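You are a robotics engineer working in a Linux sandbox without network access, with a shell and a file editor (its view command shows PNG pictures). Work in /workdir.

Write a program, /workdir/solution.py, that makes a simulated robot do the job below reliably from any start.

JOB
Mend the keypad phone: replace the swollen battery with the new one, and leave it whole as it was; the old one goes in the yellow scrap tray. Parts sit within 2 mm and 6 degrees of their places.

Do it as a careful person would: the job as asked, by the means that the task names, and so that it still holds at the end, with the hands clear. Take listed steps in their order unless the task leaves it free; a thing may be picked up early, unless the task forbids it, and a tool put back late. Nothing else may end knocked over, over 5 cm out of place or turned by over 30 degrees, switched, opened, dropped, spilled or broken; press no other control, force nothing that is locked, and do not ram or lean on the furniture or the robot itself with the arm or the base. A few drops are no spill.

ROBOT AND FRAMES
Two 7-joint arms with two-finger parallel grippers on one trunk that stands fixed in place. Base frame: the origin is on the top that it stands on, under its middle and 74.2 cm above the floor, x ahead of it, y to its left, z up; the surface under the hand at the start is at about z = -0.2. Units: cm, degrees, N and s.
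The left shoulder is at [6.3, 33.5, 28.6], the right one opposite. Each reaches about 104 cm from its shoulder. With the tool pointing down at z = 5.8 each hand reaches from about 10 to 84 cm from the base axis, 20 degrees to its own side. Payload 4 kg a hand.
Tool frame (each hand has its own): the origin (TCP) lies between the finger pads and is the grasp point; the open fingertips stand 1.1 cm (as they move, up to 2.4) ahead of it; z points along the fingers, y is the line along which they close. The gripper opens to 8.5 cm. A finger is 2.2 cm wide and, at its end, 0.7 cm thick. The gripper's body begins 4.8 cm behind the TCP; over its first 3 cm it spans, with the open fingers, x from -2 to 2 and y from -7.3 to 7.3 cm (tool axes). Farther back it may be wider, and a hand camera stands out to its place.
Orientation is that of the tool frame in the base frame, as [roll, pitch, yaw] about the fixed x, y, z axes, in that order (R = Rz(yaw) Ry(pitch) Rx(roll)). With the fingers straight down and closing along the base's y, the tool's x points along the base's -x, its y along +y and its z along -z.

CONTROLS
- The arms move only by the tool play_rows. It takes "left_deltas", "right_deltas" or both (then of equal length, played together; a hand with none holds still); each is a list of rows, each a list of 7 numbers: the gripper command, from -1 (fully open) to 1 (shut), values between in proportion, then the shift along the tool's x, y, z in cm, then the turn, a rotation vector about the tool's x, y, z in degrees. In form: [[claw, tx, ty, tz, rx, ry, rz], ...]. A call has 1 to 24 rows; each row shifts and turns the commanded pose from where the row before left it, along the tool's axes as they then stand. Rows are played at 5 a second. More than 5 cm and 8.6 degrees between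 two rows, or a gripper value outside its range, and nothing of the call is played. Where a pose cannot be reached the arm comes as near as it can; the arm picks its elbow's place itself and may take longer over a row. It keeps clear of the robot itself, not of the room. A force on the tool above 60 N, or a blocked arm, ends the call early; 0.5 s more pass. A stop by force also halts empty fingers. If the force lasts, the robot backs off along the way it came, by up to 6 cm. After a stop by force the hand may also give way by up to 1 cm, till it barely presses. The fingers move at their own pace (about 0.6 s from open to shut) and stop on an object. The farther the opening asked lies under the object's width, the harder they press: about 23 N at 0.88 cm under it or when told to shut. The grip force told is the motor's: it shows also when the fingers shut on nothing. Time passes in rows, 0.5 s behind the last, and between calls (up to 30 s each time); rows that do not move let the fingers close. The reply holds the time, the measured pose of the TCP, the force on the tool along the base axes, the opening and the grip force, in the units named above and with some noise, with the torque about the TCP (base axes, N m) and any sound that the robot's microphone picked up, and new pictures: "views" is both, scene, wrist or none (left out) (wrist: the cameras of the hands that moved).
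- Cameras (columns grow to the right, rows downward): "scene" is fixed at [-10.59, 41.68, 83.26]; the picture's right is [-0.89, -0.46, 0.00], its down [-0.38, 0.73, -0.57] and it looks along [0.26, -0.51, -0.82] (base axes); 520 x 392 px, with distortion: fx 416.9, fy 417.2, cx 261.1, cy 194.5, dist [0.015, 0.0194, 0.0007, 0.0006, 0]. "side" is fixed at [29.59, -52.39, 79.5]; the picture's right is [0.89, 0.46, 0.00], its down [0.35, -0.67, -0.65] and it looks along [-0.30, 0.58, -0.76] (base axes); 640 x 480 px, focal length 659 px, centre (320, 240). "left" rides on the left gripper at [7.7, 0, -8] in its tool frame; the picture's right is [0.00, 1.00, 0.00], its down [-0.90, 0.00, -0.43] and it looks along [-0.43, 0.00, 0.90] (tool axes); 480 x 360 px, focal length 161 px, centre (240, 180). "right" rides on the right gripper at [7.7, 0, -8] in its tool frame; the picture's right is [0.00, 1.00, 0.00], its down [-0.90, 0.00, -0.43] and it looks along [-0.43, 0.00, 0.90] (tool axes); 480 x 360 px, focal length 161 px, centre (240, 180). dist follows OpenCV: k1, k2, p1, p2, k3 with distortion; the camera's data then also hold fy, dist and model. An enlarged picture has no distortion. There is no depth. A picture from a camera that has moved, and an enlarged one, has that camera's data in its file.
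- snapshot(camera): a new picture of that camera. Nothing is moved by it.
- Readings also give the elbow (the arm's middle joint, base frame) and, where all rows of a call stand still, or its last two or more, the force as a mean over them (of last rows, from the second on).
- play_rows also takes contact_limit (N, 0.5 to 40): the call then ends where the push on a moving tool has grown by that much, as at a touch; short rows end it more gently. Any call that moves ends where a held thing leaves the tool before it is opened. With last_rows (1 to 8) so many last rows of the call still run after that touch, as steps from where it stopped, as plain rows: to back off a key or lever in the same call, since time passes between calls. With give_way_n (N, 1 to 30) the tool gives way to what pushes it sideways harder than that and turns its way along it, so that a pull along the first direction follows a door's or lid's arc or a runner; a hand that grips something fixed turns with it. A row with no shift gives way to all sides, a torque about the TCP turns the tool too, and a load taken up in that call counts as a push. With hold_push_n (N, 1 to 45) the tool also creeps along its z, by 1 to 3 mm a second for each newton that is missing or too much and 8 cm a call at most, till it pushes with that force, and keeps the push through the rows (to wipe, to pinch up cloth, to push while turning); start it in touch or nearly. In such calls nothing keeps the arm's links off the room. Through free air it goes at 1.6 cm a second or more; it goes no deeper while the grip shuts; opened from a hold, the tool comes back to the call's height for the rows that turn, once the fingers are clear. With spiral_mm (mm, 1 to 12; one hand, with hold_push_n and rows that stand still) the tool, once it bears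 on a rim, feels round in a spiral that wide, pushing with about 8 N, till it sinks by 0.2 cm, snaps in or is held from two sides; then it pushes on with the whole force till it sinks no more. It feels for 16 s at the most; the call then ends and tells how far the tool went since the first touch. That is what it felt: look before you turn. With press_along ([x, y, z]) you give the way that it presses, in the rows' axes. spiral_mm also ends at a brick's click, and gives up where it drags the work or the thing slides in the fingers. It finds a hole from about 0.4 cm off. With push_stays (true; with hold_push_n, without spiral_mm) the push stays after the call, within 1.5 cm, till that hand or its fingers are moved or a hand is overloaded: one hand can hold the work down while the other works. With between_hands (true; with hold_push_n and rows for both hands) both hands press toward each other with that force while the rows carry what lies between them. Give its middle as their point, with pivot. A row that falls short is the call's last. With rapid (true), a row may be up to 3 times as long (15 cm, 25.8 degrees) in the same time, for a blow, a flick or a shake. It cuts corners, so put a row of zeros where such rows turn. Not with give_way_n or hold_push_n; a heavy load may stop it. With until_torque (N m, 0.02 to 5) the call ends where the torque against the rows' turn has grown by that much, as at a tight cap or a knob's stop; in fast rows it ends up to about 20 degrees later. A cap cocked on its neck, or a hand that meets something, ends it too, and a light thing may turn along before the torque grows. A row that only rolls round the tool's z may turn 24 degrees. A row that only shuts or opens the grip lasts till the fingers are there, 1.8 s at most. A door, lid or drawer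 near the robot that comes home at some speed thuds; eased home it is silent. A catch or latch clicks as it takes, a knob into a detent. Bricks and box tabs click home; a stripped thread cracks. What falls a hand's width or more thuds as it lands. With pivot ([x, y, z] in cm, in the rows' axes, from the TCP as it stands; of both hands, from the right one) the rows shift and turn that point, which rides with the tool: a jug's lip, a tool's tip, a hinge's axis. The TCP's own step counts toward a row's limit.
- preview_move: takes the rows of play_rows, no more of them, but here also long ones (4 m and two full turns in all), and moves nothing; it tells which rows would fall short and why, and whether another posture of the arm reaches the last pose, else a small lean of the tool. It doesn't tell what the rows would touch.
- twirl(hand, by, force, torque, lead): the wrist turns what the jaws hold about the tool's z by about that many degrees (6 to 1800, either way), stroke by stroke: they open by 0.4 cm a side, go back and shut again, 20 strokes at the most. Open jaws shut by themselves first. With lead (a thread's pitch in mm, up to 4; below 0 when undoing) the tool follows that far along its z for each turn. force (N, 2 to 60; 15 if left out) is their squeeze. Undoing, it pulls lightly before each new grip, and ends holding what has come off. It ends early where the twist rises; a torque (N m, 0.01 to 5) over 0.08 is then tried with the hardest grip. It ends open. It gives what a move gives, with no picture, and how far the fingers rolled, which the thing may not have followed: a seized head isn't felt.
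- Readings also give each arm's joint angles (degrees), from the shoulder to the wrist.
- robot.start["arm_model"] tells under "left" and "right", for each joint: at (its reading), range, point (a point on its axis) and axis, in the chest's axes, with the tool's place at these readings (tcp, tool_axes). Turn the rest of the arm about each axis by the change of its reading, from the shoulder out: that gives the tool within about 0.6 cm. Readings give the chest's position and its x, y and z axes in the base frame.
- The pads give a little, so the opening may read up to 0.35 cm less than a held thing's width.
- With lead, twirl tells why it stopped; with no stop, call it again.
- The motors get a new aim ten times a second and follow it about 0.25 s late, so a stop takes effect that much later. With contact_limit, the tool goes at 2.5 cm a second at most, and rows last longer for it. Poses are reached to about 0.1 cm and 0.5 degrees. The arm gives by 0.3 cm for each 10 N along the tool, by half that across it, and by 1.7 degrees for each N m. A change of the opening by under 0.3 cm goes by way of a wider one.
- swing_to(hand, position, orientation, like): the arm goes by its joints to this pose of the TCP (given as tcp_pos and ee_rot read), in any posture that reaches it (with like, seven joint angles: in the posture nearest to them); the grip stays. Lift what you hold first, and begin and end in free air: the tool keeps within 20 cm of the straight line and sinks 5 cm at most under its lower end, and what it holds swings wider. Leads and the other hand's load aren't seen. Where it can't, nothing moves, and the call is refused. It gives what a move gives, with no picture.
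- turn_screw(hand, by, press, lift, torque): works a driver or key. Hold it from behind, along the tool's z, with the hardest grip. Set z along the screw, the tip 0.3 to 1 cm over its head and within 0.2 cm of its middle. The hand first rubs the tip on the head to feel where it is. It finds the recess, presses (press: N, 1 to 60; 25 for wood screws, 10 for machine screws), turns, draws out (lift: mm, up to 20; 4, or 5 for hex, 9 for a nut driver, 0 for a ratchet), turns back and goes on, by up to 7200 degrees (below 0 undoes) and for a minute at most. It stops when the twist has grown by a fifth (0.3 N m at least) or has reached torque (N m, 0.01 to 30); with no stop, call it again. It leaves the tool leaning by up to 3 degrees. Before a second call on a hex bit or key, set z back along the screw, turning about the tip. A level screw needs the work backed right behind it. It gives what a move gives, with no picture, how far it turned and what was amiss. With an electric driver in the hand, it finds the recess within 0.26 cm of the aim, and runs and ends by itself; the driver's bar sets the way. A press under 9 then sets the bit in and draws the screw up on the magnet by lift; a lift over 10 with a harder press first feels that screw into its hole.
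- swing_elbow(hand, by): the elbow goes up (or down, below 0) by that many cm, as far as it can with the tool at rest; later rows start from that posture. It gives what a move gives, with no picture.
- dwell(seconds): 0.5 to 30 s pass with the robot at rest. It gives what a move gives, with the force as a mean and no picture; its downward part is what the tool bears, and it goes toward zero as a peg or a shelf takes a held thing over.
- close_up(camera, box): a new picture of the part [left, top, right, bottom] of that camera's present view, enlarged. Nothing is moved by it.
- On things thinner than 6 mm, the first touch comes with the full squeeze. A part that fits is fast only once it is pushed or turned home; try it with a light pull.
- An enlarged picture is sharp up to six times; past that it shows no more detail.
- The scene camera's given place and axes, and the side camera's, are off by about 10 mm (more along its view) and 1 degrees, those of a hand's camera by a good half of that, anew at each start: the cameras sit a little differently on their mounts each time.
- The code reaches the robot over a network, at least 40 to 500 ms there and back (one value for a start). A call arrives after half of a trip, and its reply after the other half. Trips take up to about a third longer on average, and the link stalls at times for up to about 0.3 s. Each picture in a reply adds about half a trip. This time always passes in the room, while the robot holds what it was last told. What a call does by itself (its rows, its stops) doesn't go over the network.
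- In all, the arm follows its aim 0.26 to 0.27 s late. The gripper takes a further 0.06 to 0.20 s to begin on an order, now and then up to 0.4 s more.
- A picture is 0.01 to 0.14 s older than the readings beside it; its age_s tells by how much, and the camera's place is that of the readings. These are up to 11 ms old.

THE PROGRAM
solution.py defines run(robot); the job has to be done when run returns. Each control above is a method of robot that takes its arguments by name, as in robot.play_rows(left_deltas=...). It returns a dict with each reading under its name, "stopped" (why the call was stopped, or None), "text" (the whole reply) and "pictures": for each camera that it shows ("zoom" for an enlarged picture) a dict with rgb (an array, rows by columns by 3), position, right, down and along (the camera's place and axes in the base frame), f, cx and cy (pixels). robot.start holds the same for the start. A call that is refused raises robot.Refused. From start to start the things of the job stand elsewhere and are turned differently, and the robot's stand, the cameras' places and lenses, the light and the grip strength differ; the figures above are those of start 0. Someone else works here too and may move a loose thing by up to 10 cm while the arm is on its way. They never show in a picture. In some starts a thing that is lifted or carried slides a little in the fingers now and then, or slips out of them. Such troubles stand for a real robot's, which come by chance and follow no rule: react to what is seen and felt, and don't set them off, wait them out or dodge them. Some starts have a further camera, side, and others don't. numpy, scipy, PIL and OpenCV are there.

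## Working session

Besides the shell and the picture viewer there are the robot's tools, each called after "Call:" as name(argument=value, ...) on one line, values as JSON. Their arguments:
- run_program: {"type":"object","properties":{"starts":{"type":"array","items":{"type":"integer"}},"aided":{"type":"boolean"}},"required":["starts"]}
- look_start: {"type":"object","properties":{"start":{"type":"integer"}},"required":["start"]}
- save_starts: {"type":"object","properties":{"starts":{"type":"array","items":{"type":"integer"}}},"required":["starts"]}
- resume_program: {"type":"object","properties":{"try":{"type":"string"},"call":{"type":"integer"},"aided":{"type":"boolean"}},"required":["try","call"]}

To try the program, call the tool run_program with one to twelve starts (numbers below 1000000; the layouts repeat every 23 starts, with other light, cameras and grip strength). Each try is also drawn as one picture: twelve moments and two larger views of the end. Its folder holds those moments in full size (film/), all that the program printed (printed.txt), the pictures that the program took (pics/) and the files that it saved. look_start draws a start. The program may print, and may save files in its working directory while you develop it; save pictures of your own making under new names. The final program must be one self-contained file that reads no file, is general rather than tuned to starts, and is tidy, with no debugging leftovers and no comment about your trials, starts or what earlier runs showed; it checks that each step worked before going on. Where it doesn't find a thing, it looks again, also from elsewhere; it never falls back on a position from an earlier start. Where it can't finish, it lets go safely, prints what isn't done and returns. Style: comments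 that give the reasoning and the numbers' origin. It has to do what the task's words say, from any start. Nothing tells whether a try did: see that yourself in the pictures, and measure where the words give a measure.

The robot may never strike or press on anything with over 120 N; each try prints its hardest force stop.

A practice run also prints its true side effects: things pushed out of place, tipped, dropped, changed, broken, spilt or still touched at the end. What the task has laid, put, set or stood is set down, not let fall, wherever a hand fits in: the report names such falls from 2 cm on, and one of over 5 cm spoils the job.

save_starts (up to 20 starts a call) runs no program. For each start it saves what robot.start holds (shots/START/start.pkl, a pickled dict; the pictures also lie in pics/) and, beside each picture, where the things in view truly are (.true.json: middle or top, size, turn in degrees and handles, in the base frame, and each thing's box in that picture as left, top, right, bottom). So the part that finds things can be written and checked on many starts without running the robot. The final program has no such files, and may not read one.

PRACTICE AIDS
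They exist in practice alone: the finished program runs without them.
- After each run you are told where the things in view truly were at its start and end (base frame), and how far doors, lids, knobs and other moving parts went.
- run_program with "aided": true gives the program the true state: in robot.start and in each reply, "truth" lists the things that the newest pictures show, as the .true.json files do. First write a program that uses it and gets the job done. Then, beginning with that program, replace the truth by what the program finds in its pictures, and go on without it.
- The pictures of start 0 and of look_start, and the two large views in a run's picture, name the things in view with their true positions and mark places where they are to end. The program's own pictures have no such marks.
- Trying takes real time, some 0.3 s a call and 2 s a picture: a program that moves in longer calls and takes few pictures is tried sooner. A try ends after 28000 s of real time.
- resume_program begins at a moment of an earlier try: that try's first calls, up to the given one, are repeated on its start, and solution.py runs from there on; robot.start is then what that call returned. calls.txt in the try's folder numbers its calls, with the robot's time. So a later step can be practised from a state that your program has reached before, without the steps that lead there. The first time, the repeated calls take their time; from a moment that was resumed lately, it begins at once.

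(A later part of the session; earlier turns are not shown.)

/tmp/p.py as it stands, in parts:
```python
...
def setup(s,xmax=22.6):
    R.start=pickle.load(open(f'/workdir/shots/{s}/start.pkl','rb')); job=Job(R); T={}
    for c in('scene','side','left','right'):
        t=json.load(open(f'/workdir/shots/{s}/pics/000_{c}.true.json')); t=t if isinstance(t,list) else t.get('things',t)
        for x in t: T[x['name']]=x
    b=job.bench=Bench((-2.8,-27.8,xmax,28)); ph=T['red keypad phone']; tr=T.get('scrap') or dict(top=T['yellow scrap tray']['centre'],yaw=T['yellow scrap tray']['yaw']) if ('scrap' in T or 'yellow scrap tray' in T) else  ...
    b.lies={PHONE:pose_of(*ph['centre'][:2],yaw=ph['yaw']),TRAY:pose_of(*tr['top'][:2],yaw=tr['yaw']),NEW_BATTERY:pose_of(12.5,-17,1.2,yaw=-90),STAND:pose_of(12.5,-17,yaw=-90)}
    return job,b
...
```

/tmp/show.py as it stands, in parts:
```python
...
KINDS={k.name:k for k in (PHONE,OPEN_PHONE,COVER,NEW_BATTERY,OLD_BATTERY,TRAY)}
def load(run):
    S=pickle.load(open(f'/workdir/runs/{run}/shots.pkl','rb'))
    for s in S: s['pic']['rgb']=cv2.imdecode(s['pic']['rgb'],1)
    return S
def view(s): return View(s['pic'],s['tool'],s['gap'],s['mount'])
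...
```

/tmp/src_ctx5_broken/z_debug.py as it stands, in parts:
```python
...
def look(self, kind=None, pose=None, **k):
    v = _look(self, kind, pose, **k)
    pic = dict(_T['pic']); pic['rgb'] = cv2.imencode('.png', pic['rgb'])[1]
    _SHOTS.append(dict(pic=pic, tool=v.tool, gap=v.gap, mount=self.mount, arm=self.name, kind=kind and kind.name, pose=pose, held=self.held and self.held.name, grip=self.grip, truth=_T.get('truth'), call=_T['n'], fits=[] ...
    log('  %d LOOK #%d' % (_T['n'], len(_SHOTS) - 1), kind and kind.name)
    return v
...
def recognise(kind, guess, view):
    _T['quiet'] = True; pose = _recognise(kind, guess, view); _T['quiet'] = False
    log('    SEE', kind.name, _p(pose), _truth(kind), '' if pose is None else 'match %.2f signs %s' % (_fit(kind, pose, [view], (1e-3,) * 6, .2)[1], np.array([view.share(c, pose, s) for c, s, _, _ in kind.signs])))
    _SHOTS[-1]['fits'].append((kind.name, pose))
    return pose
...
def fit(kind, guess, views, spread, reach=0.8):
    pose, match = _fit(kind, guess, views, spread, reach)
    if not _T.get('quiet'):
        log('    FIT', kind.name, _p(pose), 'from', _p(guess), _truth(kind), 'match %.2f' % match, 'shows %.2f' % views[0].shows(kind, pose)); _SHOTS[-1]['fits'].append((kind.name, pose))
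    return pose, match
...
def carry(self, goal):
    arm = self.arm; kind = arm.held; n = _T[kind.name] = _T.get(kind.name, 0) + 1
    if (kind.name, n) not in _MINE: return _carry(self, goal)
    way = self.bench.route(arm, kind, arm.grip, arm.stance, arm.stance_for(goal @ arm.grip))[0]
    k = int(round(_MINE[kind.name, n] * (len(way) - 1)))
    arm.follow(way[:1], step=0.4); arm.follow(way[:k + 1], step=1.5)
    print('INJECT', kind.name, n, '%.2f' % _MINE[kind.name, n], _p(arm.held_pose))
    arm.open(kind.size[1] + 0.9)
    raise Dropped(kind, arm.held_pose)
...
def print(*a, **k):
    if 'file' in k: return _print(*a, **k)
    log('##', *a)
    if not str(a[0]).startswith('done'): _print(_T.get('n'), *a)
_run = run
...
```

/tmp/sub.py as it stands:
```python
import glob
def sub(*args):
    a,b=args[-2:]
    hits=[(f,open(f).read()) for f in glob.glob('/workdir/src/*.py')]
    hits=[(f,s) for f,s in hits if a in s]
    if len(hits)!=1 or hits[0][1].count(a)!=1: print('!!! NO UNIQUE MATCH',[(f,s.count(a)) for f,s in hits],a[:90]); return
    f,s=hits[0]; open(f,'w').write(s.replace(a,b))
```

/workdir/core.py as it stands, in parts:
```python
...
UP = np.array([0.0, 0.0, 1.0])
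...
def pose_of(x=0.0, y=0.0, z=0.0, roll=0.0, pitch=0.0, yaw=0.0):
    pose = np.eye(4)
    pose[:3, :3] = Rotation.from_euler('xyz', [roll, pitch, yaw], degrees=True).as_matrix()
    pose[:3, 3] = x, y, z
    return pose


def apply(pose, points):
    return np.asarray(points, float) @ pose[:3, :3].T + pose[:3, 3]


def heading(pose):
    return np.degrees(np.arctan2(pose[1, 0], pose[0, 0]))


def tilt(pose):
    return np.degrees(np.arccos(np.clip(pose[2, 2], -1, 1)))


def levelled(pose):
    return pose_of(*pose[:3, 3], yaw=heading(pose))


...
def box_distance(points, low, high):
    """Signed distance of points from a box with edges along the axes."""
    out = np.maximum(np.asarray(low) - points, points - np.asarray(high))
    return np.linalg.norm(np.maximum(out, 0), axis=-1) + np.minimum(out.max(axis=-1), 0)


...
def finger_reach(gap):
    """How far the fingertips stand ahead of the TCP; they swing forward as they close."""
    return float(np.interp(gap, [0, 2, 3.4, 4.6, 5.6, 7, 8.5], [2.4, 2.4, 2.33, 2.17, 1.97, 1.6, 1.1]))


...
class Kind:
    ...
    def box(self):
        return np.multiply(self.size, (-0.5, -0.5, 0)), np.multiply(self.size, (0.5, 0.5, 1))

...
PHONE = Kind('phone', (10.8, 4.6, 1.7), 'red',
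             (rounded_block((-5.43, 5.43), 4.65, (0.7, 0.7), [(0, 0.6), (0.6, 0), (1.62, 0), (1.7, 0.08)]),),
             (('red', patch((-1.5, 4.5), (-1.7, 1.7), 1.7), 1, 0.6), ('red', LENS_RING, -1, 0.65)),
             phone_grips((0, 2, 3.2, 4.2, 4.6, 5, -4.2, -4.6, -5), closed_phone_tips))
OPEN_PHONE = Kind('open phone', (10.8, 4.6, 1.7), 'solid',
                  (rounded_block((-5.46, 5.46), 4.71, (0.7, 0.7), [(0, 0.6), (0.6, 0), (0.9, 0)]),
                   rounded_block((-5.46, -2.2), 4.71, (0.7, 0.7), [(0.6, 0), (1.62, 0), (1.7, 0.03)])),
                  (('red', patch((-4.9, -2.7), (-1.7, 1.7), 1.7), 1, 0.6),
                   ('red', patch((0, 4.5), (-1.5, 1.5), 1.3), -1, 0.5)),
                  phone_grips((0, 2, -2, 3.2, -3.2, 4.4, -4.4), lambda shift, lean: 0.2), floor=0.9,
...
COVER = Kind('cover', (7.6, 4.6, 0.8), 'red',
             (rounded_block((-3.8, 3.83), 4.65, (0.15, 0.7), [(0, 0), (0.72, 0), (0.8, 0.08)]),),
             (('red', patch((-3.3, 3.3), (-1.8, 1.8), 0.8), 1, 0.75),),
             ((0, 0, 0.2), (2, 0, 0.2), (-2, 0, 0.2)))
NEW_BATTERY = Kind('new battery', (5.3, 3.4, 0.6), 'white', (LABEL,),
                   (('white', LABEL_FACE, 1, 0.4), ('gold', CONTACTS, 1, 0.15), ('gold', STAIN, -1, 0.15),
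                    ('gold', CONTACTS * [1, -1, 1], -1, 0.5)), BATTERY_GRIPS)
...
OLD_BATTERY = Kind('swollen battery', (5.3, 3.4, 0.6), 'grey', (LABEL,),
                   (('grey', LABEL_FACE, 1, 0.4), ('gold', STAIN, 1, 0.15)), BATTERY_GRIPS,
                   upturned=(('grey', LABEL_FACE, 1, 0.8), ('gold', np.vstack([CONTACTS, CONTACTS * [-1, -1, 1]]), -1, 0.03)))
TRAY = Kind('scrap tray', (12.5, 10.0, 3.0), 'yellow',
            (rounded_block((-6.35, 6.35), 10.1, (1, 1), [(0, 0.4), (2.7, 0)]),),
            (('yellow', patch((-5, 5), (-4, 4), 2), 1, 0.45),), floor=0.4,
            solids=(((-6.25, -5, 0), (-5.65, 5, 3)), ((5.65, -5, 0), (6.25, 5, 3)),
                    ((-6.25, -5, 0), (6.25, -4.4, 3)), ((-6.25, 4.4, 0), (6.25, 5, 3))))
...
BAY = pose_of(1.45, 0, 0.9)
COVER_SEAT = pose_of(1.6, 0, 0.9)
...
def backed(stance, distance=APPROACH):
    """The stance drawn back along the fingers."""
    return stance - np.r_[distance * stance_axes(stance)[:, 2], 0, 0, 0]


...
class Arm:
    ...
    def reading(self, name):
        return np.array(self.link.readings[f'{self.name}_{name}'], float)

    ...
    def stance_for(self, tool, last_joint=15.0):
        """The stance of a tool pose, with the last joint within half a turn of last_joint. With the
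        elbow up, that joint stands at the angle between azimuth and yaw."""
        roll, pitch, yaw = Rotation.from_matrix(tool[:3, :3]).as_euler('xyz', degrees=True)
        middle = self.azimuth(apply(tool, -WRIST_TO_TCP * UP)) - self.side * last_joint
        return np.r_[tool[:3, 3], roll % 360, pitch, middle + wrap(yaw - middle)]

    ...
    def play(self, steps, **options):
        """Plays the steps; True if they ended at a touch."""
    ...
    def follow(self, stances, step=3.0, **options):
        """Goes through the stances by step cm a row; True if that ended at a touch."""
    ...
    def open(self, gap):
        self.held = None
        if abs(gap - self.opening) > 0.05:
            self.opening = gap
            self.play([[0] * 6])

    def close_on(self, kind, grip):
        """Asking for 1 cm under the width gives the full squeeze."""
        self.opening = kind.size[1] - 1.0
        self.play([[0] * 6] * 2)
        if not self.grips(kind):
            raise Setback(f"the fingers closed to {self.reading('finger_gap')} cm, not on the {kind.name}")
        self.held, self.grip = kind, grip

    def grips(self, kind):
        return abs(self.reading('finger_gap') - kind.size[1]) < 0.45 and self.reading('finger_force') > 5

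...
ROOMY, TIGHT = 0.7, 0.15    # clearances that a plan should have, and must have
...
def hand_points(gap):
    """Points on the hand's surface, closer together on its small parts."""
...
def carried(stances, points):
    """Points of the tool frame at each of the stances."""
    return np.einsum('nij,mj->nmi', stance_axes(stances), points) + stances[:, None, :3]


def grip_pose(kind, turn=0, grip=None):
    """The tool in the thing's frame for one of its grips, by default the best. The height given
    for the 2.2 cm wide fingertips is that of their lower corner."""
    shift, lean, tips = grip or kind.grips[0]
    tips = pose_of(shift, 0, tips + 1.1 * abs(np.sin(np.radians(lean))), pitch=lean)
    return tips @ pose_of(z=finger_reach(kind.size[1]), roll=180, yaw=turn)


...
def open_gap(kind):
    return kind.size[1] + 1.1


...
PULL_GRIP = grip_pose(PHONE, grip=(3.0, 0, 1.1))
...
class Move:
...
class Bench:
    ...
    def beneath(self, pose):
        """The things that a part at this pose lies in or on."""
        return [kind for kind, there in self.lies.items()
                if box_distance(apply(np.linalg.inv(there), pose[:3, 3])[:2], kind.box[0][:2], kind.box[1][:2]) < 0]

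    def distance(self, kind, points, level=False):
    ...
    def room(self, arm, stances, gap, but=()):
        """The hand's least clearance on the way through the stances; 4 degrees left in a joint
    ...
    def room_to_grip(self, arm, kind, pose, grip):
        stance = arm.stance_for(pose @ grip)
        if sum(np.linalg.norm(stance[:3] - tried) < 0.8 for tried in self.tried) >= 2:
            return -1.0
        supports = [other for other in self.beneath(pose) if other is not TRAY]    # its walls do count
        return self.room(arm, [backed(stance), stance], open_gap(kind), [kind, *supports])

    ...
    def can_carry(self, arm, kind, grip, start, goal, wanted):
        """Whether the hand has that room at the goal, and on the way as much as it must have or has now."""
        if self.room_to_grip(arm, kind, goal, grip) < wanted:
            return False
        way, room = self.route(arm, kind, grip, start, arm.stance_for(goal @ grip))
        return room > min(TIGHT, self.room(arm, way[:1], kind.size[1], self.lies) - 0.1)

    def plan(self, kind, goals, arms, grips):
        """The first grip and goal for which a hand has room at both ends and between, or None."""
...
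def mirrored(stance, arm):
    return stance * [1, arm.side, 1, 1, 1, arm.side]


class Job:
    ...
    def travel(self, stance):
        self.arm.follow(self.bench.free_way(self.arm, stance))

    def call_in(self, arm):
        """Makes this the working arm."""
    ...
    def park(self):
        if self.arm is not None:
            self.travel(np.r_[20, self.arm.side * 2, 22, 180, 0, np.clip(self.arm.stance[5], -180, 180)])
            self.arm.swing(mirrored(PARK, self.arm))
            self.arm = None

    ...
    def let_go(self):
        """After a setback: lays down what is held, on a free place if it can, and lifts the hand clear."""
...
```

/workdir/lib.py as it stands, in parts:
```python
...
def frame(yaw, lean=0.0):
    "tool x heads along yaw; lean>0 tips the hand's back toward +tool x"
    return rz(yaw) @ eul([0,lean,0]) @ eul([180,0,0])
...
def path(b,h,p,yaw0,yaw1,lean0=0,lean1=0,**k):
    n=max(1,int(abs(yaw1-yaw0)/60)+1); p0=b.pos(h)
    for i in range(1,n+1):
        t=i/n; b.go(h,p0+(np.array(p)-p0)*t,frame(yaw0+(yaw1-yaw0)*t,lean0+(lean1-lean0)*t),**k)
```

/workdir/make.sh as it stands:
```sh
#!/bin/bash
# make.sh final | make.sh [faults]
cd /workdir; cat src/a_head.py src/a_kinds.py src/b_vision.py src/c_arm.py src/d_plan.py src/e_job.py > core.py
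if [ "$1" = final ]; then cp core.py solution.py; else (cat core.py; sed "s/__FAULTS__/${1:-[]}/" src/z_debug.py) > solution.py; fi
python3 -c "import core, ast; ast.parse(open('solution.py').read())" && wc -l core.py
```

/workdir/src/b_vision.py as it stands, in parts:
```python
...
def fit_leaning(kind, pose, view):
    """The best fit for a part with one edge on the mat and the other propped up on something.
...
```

View /tmp/m1.png

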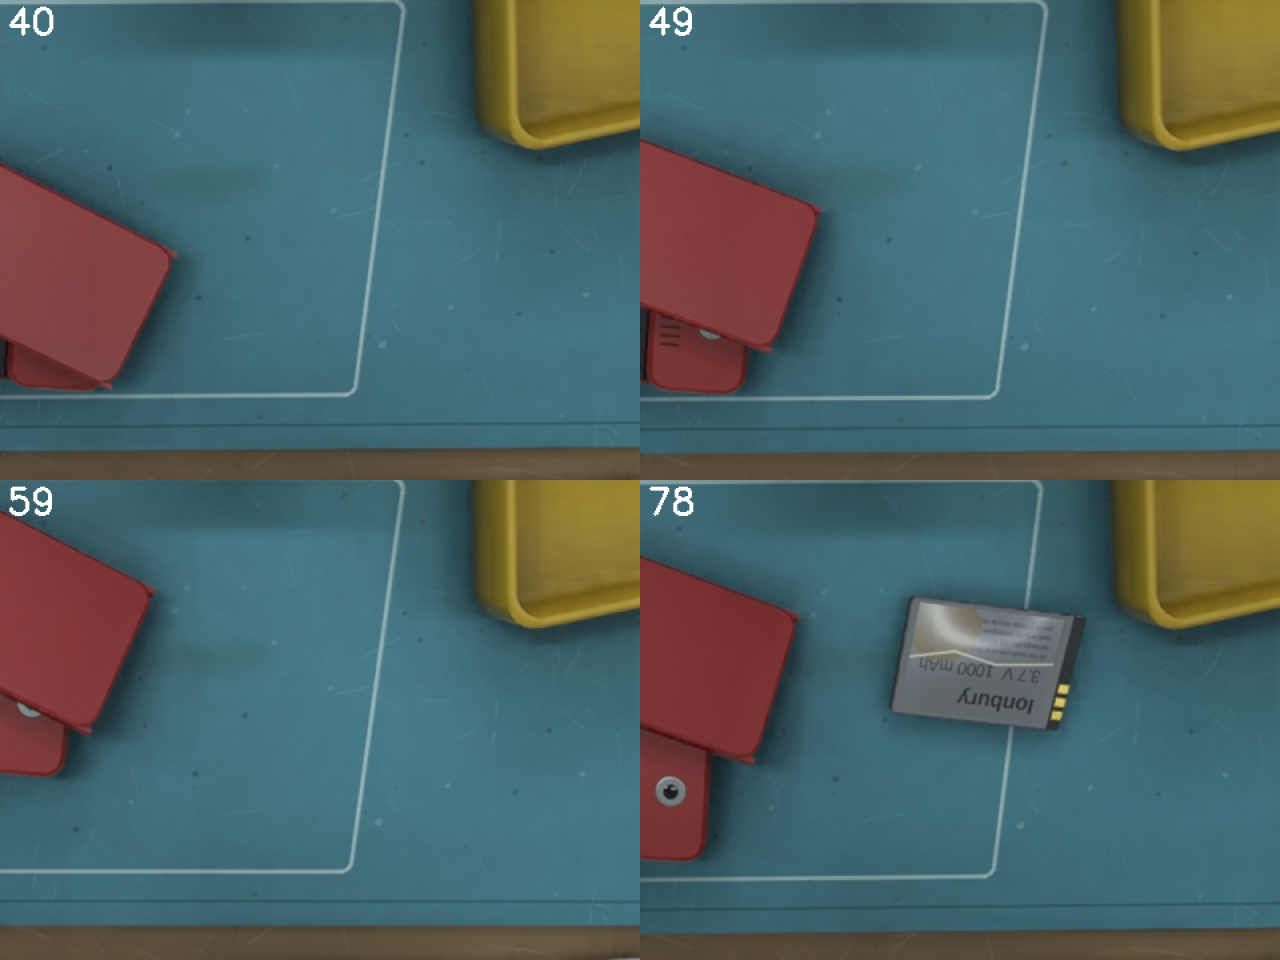

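View /tmp/m2.png

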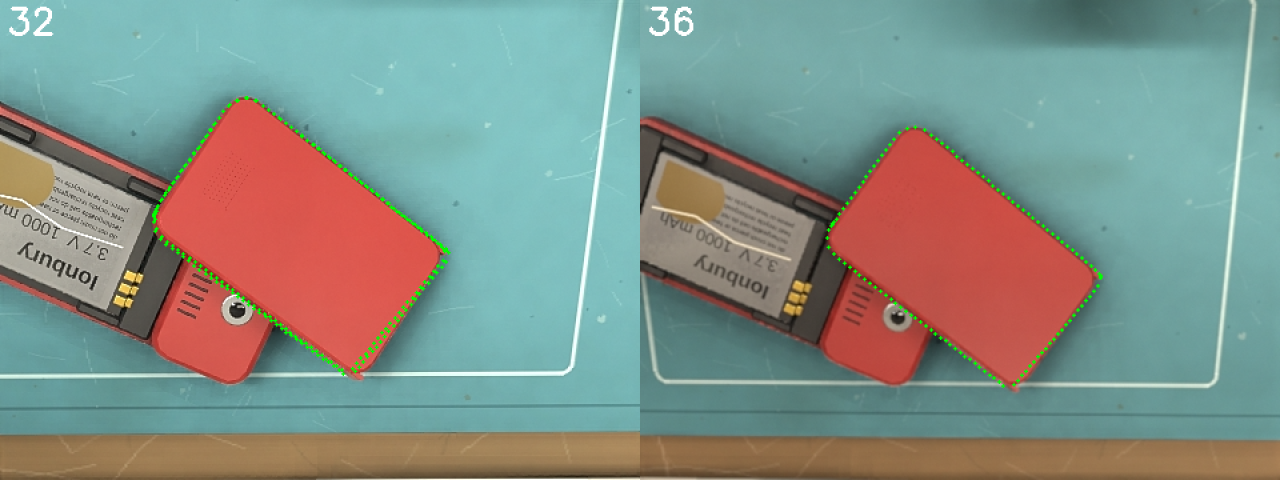

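```bash
cd /workdir; cat > /tmp/e2.py <<'EOF'
import sys; sys.path.insert(0,'/tmp')
from sub import sub
# ---- kinds
sub('''@dataclass(eq=False)
class Kind:''','''class Grip(NamedTuple):
    shift: float    # from the thing's middle
    tips: float     # the fingertips' height over its underside
    lean: float = 0.0    # of the hand, the way of the shift
    by_ends: bool = False


@dataclass(eq=False)
class Kind:''')
sub('from dataclasses import dataclass, replace\n','from dataclasses import dataclass, replace\nfrom typing import NamedTuple\n')
sub("    grips: tuple = ()     # (shift along x, lean toward x, the fingertips' height), best first","    grips: tuple = ()     # best first")
sub("return tuple((shift, lean, tips(shift, lean)) for shift, lean in places)","return tuple(Grip(shift, tips(shift, lean), lean) for shift, lean in places)")
sub('''def closed_phone_tips(shift, lean):''','''def part_grips(along, across, tips):
    """A part that leans on something can be taken only near its low end or its low side."""
    return (*(Grip(shift, tips) for shift in (0, along, -along)),
            *(Grip(shift, tips, by_ends=True) for shift in (0, across, -across)),
            *(Grip(shift, tips) for shift in (1.5 * along, -1.5 * along)),
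            *(Grip(shift, tips, by_ends=True) for shift in (1.7 * across, -1.7 * across)))


def closed_phone_tips(shift, lean):''')
sub("BATTERY_GRIPS = ((0, 0, 0.15), (1.4, 0, 0.15), (-1.4, 0, 0.15))","BATTERY_GRIPS = part_grips(1.4, 0.8, 0.15)")
sub("             ((0, 0, 0.2), (2, 0, 0.2), (-2, 0, 0.2)))","             part_grips(2.0, 1.0, 0.2))")
sub('''                  solids=(((-5.4, -2.3, 0), (5.4, 2.3, 0.9)), ((-5.4, -2.3, 0), (-2.2, 2.3, 1.7)),
                          ((-1.2, -1.7, 0), (4.1, 1.7, 1.5))))''','''                  solids=(((-5.4, -2.3, 0), (5.4, 2.3, 0.9)), ((-5.4, -2.3, 0), (-2.2, 2.3, 1.7))))''')
sub('''COVER_SEAT = pose_of(1.6, 0, 0.9)
''','''COVER_SEAT = pose_of(1.6, 0, 0.9)
BATTERY_IN_BAY = tuple(apply(BAY, NEW_BATTERY.box))
''')
sub('''    def footprint(self, margin=0.0):''','''    def width_in(self, grip):
        """Its size between the fingers, when grip is the tool's pose in its frame."""
        return self.size[0] if abs(grip[0, 1]) > abs(grip[1, 1]) else self.size[1]

    def footprint(self, margin=0.0):''')
# ---- arm
sub("            if self.held and not self.grips(self.held):","            if self.held and not self.grips(self.held, self.grip):")
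sub('''        self.opening = kind.size[1] - 1.0
        self.play([[0] * 6] * 2)
        if not self.grips(kind):''','''        self.opening = kind.width_in(grip) - 1.0
        self.play([[0] * 6] * 2)
        if not self.grips(kind, grip):''')
sub('''    def grips(self, kind):
        return abs(self.reading('finger_gap') - kind.size[1]) < 0.45''','''    def grips(self, kind, grip):
        return abs(self.reading('finger_gap') - kind.width_in(grip)) < 0.45''')
sub('''        touched = self.play(steps, **options)
        if not touched and np.linalg.norm(self.stance[:3] - stances[-1][:3]) > 1.5:''','''        touched = self.play(steps, **options)
        axes = slice(2 if 'hold_push_n' in options else 3)    # a held push finds its own height
        if not touched and np.linalg.norm((self.stance - stances[-1])[axes]) > 1.5:''')
# ---- plan
sub('''    shift, lean, tips = grip or kind.grips[0]
    tips = pose_of(shift, 0, tips + 1.1 * abs(np.sin(np.radians(lean))), pitch=lean)
    return tips @ pose_of(z=finger_reach(kind.size[1]), roll=180, yaw=turn)
''','''    shift, tips, lean, by_ends = grip or kind.grips[0]
    tips = pose_of(yaw=90 * by_ends) @ pose_of(shift, 0, tips + 1.1 * abs(np.sin(np.radians(lean))), pitch=lean)
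    return tips @ pose_of(z=finger_reach(kind.width_in(tips)), roll=180, yaw=turn)


def gripping_tool(kind, pose, grip):
    """The tool's pose for that grip. Where the thing leans, the hand stays upright and goes as
    far down as the lower finger needs."""
    fingers = grip[:3, 3] * [1, 1, 0] + np.outer([-0.5, 0.5], grip[:3, 1]) * kind.width_in(grip)
    height = max(apply(pose, fingers)[:, 2].min(), 0)
    return pose_of(*apply(pose, kind.size[2] / 2 * UP)[:2], height, yaw=heading(pose)) @ grip
''')
sub('''def open_gap(kind):
    return kind.size[1] + 1.1
''','''def open_gap(kind, grip):
    return min(kind.width_in(grip) + 1.1, 8.5)
''')
sub("PULL_GRIP = grip_pose(PHONE, grip=(3.0, 0, 1.1))","PULL_GRIP = grip_pose(PHONE, grip=Grip(3.0, 1.1))")
sub('''        self.tried = []    # where grips were tried since one last held
''','''        self.bay_filled = True    # with a battery that has no entry of its own in lies
        self.tried = []           # where grips were tried since one last held
''')
sub('''        outside = box_distance(local[..., :2], kind.box[0][:2], kind.box[1][:2])
        if level:
            return outside
        if kind is TRAY:
            outside = abs(outside + 0.3) - 0.3
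        over = local[..., 2] - kind.size[2]
        return np.hypot(np.maximum(outside, 0), np.maximum(over, 0)) + np.minimum(np.maximum(outside, over), 0)
''','''        if level:
            return box_distance(local[..., :2], kind.box[0][:2], kind.box[1][:2])
        solids = [*(kind.solids or [kind.box]), *[BATTERY_IN_BAY] * (kind is OPEN_PHONE and self.bay_filled)]
        # Fingers come from above, so each solid counts as reaching far down.
        return np.min([box_distance(local, np.subtract(low, 5 * UP), high) for low, high in solids], axis=0)
''')
sub('''        stance = arm.stance_for(pose @ grip)
        if sum(np.linalg.norm(stance[:3] - tried) < 0.8 for tried in self.tried) >= 2:
            return -1.0
        supports = [other for other in self.beneath(pose) if other is not TRAY]    # its walls do count
        return self.room(arm, [backed(stance), stance], open_gap(kind), [kind, *supports])
''','''        """The hand's room on its way down to that grip. It may just touch what the thing rests on."""
        stance, gap = arm.stance_for(gripping_tool(kind, pose, grip)), open_gap(kind, grip)
        supports = [other for other in self.beneath(pose) if other not in (kind, TRAY)]
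        if (sum(np.linalg.norm(stance[:3] - tried) < 0.7 for tried in self.tried) >= 2
                or any(self.distance(other, carried(stance[None], hand_points(gap))).min() < -0.2 for other in supports)):
            return -1.0
        return self.room(arm, [backed(stance), stance], gap, [kind, *supports])
''')
sub('''        """Free places on the mat, nearest first; 20 degrees of turn count as 1 cm."""
        xs, ys = np.arange(self.mat[0], self.mat[2], 1.0), np.arange(self.mat[1], self.mat[3], 1.0)
        places = sorted(itertools.product(xs, ys, turns),
                        key=lambda p: np.hypot(p[0] - near[0, 3], p[1] - near[1, 3]) + abs(p[2]) / 20)
        for x, y, turn in places:
''','''        """Free places on the mat, nearest first; 20 degrees of turn count as 1 cm. Parts are kept
        out in the open, since within 16 cm of the trunk the hands and cameras are hemmed in."""
        def cost(place):
            x, y, turn = place
            return np.hypot(x - near[0, 3], y - near[1, 3]) + abs(turn) / 20 + 3 * kind.is_part * max(16 - np.hypot(x, y), 0)
        xs, ys = np.arange(self.mat[0], self.mat[2], 1.0), np.arange(self.mat[1], self.mat[3], 1.0)
        for x, y, turn in sorted(itertools.product(xs, ys, turns), key=cost):
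''')
sub('''ROOMY,
                             kind.size[1], self.lies)''','''ROOMY,
                             kind.width_in(grip), self.lies)''')
sub("self.room(arm, way[:1], kind.size[1], self.lies) - 0.1)","self.room(arm, way[:1], kind.width_in(grip), self.lies) - 0.1)")
sub('''        if is_canted(self.lies[kind]):
            return None
        pose = levelled(self.lies[kind])
        for wanted,''','''        pose = self.lies[kind]
        for wanted,''')
sub("if self.can_carry(arm, kind, grip, arm.stance_for(pose @ grip), goal, wanted):","if self.can_carry(arm, kind, grip, arm.stance_for(gripping_tool(kind, pose, grip)), goal, wanted):")
sub('''        kind, again = arm.held, grip_pose(arm.held, heading(arm.grip))
''','''        kind = arm.held
''')
sub('''                        and self.room_to_grip(arm, kind, place, again) > wanted
''','''                        and any(self.room_to_grip(arm, kind, place, grip_pose(kind, turn)) > wanted for turn in (0, 180))
''')
# ---- job
sub('''        expected = levelled(self.bench.lies[kind])
        stance = arm.stance_for(expected @ grip)
        self.call_in(arm)
        arm.open(open_gap(kind))
''','''        expected = self.bench.lies[kind]
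        stance = arm.stance_for(gripping_tool(kind, expected, grip))
        self.call_in(arm)
        arm.open(open_gap(kind, grip))
''')
sub('''        if shift > 0.6 or turn > 4 or is_canted(pose) or abs(arm.stance - backed(stance))[:3].max() > 1:
            return False
        stance = arm.stance_for(levelled(pose) @ grip, arm.reading('joint angles')[6])
''','''        if (shift > 0.6 or turn > 4 or abs(arm.stance - backed(stance))[:3].max() > 1
                or self.bench.room_to_grip(arm, kind, pose, grip) < -0.1):
            return False
        stance = arm.stance_for(gripping_tool(kind, pose, grip), arm.reading('joint angles')[6])
''')
sub('''        # A part that slopes lengthwise is carried so; it counts as level at the height of its lower end.
        lower_end = levelled(pose) @ pose_of(z=-abs(pose[2, 0]) * kind.size[0] / 2)
        arm.close_on(kind, np.linalg.inv(lower_end) @ arm.tool)
''','''        # A part that leans is carried so; it counts as level at the height of its lowest corner.
        lowest = max(apply(pose, kind.footprint())[:, 2].min(), 0)
        arm.close_on(kind, np.linalg.inv(pose_of(*pose[:2, 3], lowest, yaw=heading(pose))) @ arm.tool)
''')
sub('''        arms = sorted([self.left, self.right], key=lambda arm: arm is not self.arm)
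        move = self.bench.plan(kind, [levelled''','''        if self.bench.lies[kind][2, 3] > 0.2:
            self.inspect(kind)
        arms = sorted([self.left, self.right], key=lambda arm: arm is not self.arm)
        move = self.bench.plan(kind, [levelled''')
sub('''    def look_again(self):
''','''    def inspect(self, kind):
        """Two views 16 cm apart tell how a thing leans, which one view from afar does not."""
        pose, views = self.bench.lies[kind], []
        for shift in (-8, 8):
            y = np.clip(self.arm.side * pose[1, 3], -12, 8) + shift
            self.travel(mirrored(np.r_[20, y, 14, 180, 0, -180], self.arm))
            views.append(self.arm.look(kind, pose))
        pose, match = fit(kind, pose, views, LEANING)
        if match > 0.6:
            self.bench.lies[kind] = pose

    def look_again(self):
''')
sub('''LOOSE = (2, 2, 1, 8, 8, 10)
''','''LEANING = (2, 2, 1, 25, 25, 10)
LOOSE = (2, 2, 1, 8, 8, 10)
''')
sub("        arm.open(kind.size[1] + 0.9)\n        arm.follow([backed(arm.stance, 1.5)","        arm.open(kind.width_in(arm.grip) + 0.9)\n        arm.follow([backed(arm.stance, 1.5)")
sub('''        needs = [(right, COVER, pose @ COVER_SEAT @ grip_pose(COVER)), (right, PHONE, pose @ PULL_GRIP),
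                 (left, NEW_BATTERY, pose @ BAY @ grip_pose(NEW_BATTERY))]
        for arm, kind, tool in needs:
            stance = arm.stance_for(tool)
            if bench.room(arm, [backed(stance), stance], open_gap(kind), parts) < wanted:''','''        needs = [(right, COVER, COVER_SEAT @ grip_pose(COVER)), (right, PHONE, PULL_GRIP),
                 (left, NEW_BATTERY, BAY @ grip_pose(NEW_BATTERY))]
        for arm, kind, grip in needs:
            stance = arm.stance_for(pose @ grip)
            if bench.room(arm, [backed(stance), stance], open_gap(kind, grip), parts) < wanted:''')
sub('''            bench.lies.setdefault(OLD_BATTERY, phone @ BAY)
''','''            bench.lies.setdefault(OLD_BATTERY, phone @ BAY)
            bench.bay_filled = False
''')
sub('''        del self.bench.lies[NEW_BATTERY]
''','''        del self.bench.lies[NEW_BATTERY]
        self.bench.bay_filled = True
''')
EOF
python3 /tmp/e2.py; sed -i 's/arm.open(kind.size\[1\] + 0.9)/arm.open(kind.width_in(arm.grip) + 0.9)/' src/z_debug.py; ./make.sh; cat /tmp/p.py | head -60; cat /tmp/p2.py
```

```text
1486 core.py
import sys,json,time; sys.path.insert(0,'/workdir')
from core import *
import core,pickle
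np.set_printoptions(precision=1,suppress=True,linewidth=200)
class R: pass
def d(m): return m and (m.arm.name[0],m.grip[:3,3],Rotation.from_matrix(m.grip[:3,:3]).as_euler('xyz',degrees=True)[1:],m.goal[:2,3],round(heading(m.goal)))
def setup(s,xmax=22.6):
    R.start=pickle.load(open(f'/workdir/shots/{s}/start.pkl','rb')); job=Job(R); T={}
    for c in('scene','side','left','right'):
        t=json.load(open(f'/workdir/shots/{s}/pics/000_{c}.true.json')); t=t if isinstance(t,list) else t.get('things',t)
        for x in t: T[x['name']]=x
    b=job.bench=Bench((-2.8,-27.8,xmax,28)); ph=T['red keypad phone']; tr=T.get('scrap') or dict(top=T['yellow scrap tray']['centre'],yaw=T['yellow scrap tray']['yaw']) if ('scrap' in T or 'yellow scrap tray' in T) else dict(top=[9.2,18.5],yaw=-116)
    b.lies={PHONE:pose_of(*ph['centre'][:2],yaw=ph['yaw']),TRAY:pose_of(*tr['top'][:2],yaw=tr['yaw']),NEW_BATTERY:pose_of(12.5,-17,1.2,yaw=-90),STAND:pose_of(12.5,-17,yaw=-90)}
    return job,b
class Fake(Arm):
    tool=None; stance=None
def holding(job,kind,pose,grip):
    a=Fake.__new__(Fake); a.__dict__.update(job.right.__dict__); a.held,a.grip,a.tool=kind,grip,pose@grip; a.stance=a.stance_for(a.tool); return a
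if __name__=='__main__':
  for s in range(int(sys.argv[1]),23,2):
    job,b=setup(s)
    b.lies[OPEN_PHONE]=WORK_PLACES[0]; del b.lies[PHONE]; t0=time.time()
    place=b.spare_place(holding(job,COVER,WORK_PLACES[0]@COVER_SEAT,np.linalg.inv(COVER_SEAT)@PULL_GRIP))
    print(s,'tray',b.lies[TRAY][:2,3],'cover',place is not None and (place[:2,3],round(heading(place))),'%.1fs'%(time.time()-t0),end=' ')
    b.lies[COVER]=place; m=b.plan(COVER,[WORK_PLACES[0]@COVER_SEAT],[job.right,job.left]); print('back',m and m.arm.name[0],end=' ')
    b.lies[OLD_BATTERY]=WORK_PLACES[0]@BAY; tray=b.lies[TRAY]
    m=b.plan(OLD_BATTERY,[pose_of(*apply(tray, [x, y, 0])[:2], TRAY.floor, yaw=-115 + change) for x, y in ((0, 0), (1.5, 0), (-1.5, 0), (0, 1), (0, -1)) for change in (-30, 0, -60, 30, -90, 60, 90, -120, 120)],[job.right,job.left]); print('scrap',m and (m.arm.name[0],round(heading(m.goal))),end=' ')
    del b.lies[OLD_BATTERY]; m=b.plan(NEW_BATTERY,[WORK_PLACES[0]@BAY],[job.left,job.right]); print('new',m and m.arm.name[0],flush=True)
import sys; sys.path.insert(0,'/tmp')
from p import *
rng=np.random.default_rng(0)
for s in range(int(sys.argv[1]),23,2):
    out=[]
    for k in range(3):
        job,b=setup(s)
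        if k: b.lies[PHONE]=b.lies[PHONE]@pose_of(*rng.uniform(-.25,.25,2),yaw=rng.uniform(-1,1))
        home=b.lies[PHONE]; t0=time.time()
        if job.suits(home,TIGHT): out.append('suits'); continue
        free=[p for p in WORK_PLACES if b.is_free(PHONE,p,1.0)]
        goals=list(itertools.islice((p for p in free if job.suits(p,ROOMY)),2)) or [p for p in free if job.suits(p,2*TIGHT)]
        def e(m):
            if m is None: return 'NONE'
            g=[g for g in PHONE.grips for t in(0,180) if np.allclose(grip_pose(PHONE,t,g),m.grip)][0]
            return '%s(%.1f %d %.2f)'%(m.arm.name[0],*g)
        m=b.plan(PHONE,goals,[job.left,job.right],PHONE.grips)
        b.lies[PHONE]=goals[0]; m2=b.plan(PHONE,[home],[job.left,job.right],PHONE.grips)
        out.append(e(m)+'/'+e(m2)+' %.0fs'%(time.time()-t0))
    print(s,home[:2,3],round(heading(home)),*out,flush=True)
```

```bash
cd /workdir; cat > /tmp/e3.py <<'EOF'
import sys; sys.path.insert(0,'/tmp')
from sub import sub
sub('''        if (sum(np.linalg.norm(stance[:3] - tried) < 0.7 for tried in self.tried) >= 2
                or any(self.distance(other, carried(stance[None], hand_points(gap))).min() < -0.2 for other in supports)):
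            return -1.0
''','''        if any(self.distance(other, carried(stance[None], hand_points(gap))).min() < -0.2 for other in supports):
            return -1.0
''')
sub('''        """The first grip and goal for which a hand has room at both ends and between, or None."""
        pose = self.lies[kind]
        for wanted, choice, arm, turn in itertools.product((ROOMY, TIGHT), grips, arms, (0, 180)):
            grip = grip_pose(kind, turn, choice)
            if self.room_to_grip(arm, kind, pose, grip) > wanted:
                for goal in goals:
                    if self.can_carry(arm, kind, grip, arm.stance_for(gripping_tool(kind, pose, grip)), goal, wanted):
                        return Move(arm, grip, goal)
''','''        """The first grip and goal for which a hand has room at both ends and between, or None.
        A grip that has failed twice is passed over."""
        pose = self.lies[kind]
        for wanted, choice, arm, turn in itertools.product((ROOMY, TIGHT), grips, arms, (0, 180)):
            grip = grip_pose(kind, turn, choice)
            tool = gripping_tool(kind, pose, grip)
            failures = sum(np.linalg.norm((tool - tried)[:3, 3]) < 0.7 and abs(tool[:3, 1] @ tried[:3, 1]) > 0.9
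                           for tried in self.tried)
            if failures < 2 and self.room_to_grip(arm, kind, pose, grip) > wanted:
                for goal in goals:
                    if self.can_carry(arm, kind, grip, arm.stance_for(tool), goal, wanted):
                        return Move(arm, grip, goal)
''')
sub("        self.bench.tried.append(stance[:3])","        self.bench.tried.append(pose_of(*stance))")
sub("        self.tried = []           # where grips were tried since one last held","        self.tried = []           # the tool's poses for the grips tried since one last held")
sub('''def run(robot):
    job = Job(robot)''','''def run(robot):
    job = Job(robot)''')
sub('''        except GiveUp as why:
            print(f'Giving up ({why}). Not done:', '; '.join(name for name, _ in steps[index:]))
            try:
                if job.arm is not None:
                    job.let_go()
                    job.park()
            except Setback as setback:
                print(setback)
            return
''','''        except Exception as why:    # whatever it was, the hand must not be left holding or pressing
            print(f'Giving up ({why!r}). Not done:', '; '.join(name for name, _ in steps[index:]))
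            job.withdraw()
            return
''')
sub('''    # ------------------------------------------------------------ the phone's place
''','''    def withdraw(self):
        try:
            if self.arm is not None:
                self.let_go()
                self.park()
        except Setback as setback:
            print(setback)

    # ------------------------------------------------------------ the phone's place
''')
EOF
python3 /tmp/e3.py; sed -i "s/^    if not str(a\[0\]).startswith('done')/    if str(a[0]).startswith('Giving'): log(traceback.format_exc())\n&/" src/z_debug.py; ./make.sh
cat > /tmp/p4.py <<'EOF'
import sys; sys.path.insert(0,'/tmp')
from p import *
from show import load,view,KINDS
for run,n,name in [('036_start69',33,'cover'),('036_start70',33,'cover'),('036_start71',32,'cover'),('036_start72',32,'cover'),('036_start73',32,'cover'),('036_start74',33,'cover'),('031_start66',39,'swollen battery'),('031_start66',48,'swollen battery'),('036_start69',74,'new battery'),('036_start74',69,'new battery')]:
    S=load(run); s=S[n]; st=int(run[9:])%23; job,b=setup(st); k=KINDS[name]; v=view(s)
    T=s['truth']; 
    ph=None
    for q in S[:n+3]:
        for nm,p in q['fits']:
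            if nm=='open phone' and p is not None: ph=p
    del b.lies[PHONE]; b.lies[OPEN_PHONE]=levelled(ph); b.bay_filled=k is COVER
    p=recognise(k,s['pose'],v)
    if tilt(p)<3: p=fit_leaning(k,p,v)[0]
    b.lies[k]=p; t0=time.time()
    m=b.plan(k,[levelled(p)],[job.right,job.left],k.grips)
    g=m and [g for g in k.grips for t in(0,180) if np.allclose(grip_pose(k,t,g),m.grip)][0]
    print(run,name,p[:3,3],Rotation.from_matrix(p[:3,:3]).as_euler('xyz',degrees=True),m and (m.arm.name,tuple(g),round(b.room_to_grip(m.arm,k,p,m.grip),2),gripping_tool(k,p,m.grip)[:3,3]),'%.1fs'%(time.time()-t0))
EOF
python3 /tmp/p4.py
```

```text
1492 core.py
036_start69 cover [17.   2.   0.8] [  23.1    0.7 -126.5] ('right', (-1.0, 0.2, 0.0, True), np.float64(0.86), array([16.1,  2.6,  2. ])) 0.3s
036_start70 cover [16.5 -1.8  1.3] [  12.6   -2.9 -114.7] ('right', (0, 0.2, 0.0, True), np.float64(2.25), array([16.4, -1.8,  2.7])) 0.1s
036_start71 cover [19.3 11.7  1. ] [ -43.8    1.3 -111.6] ('right', (2.0, 0.2, 0.0, False), np.float64(0.16), array([18.8,  9.7,  2.4])) 0.5s
036_start72 cover [16.7  0.8  0.9] [  25.     1.2 -126.6] ('right', (-1.0, 0.2, 0.0, True), np.float64(0.98), array([15.8,  1.5,  2. ])) 0.2s
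036_start73 cover [15.2 -1.5  1. ] [  25.4    0.8 -121.7] ('right', (0, 0.2, 0.0, True), np.float64(0.55), array([15. , -1.4,  2.5])) 0.4s
036_start74 cover [16.8  2.2  0.8] [  24.5    0.4 -123.3] ('right', (-2.0, 0.2, 0.0, False), np.float64(1.12), array([17.8,  3.9,  2.4])) 0.1s
031_start66 swollen battery [16.1 -3.7  1.4] [  -1.3    8.7 -116.3] ('right', (0, 0.15, 0.0, False), np.float64(0.76), array([16. , -3.8,  3.9])) 0.1s
031_start66 swollen battery [16.2 -3.7  1.4] [  -2.6    9.1 -116.1] ('right', (0, 0.15, 0.0, False), np.float64(0.85), array([16.1, -3.8,  3.8])) 0.0s
036_start69 new battery [ 13.4 -13.1   0.7] [   0.1  -11.1 -102.9] ('left', (0, 0.15, 0.0, False), np.float64(2.24), array([ 13.4, -13.1,   3.2])) 0.1s
036_start74 new battery [ 13.1 -14.2   0.9] [  0.  -14.2 -95.1] ('left', (0, 0.15, 0.0, False), np.float64(2.66), array([ 13.1, -14.1,   3.4])) 0.1s
```

```bash
cd /workdir; ./make.sh "[[('cover',1,0.05,0.7)],[('swollen battery',1,0.05,0.95)],[('new battery',1,0.0,1.0)]]"
```

```text
1492 core.py
```

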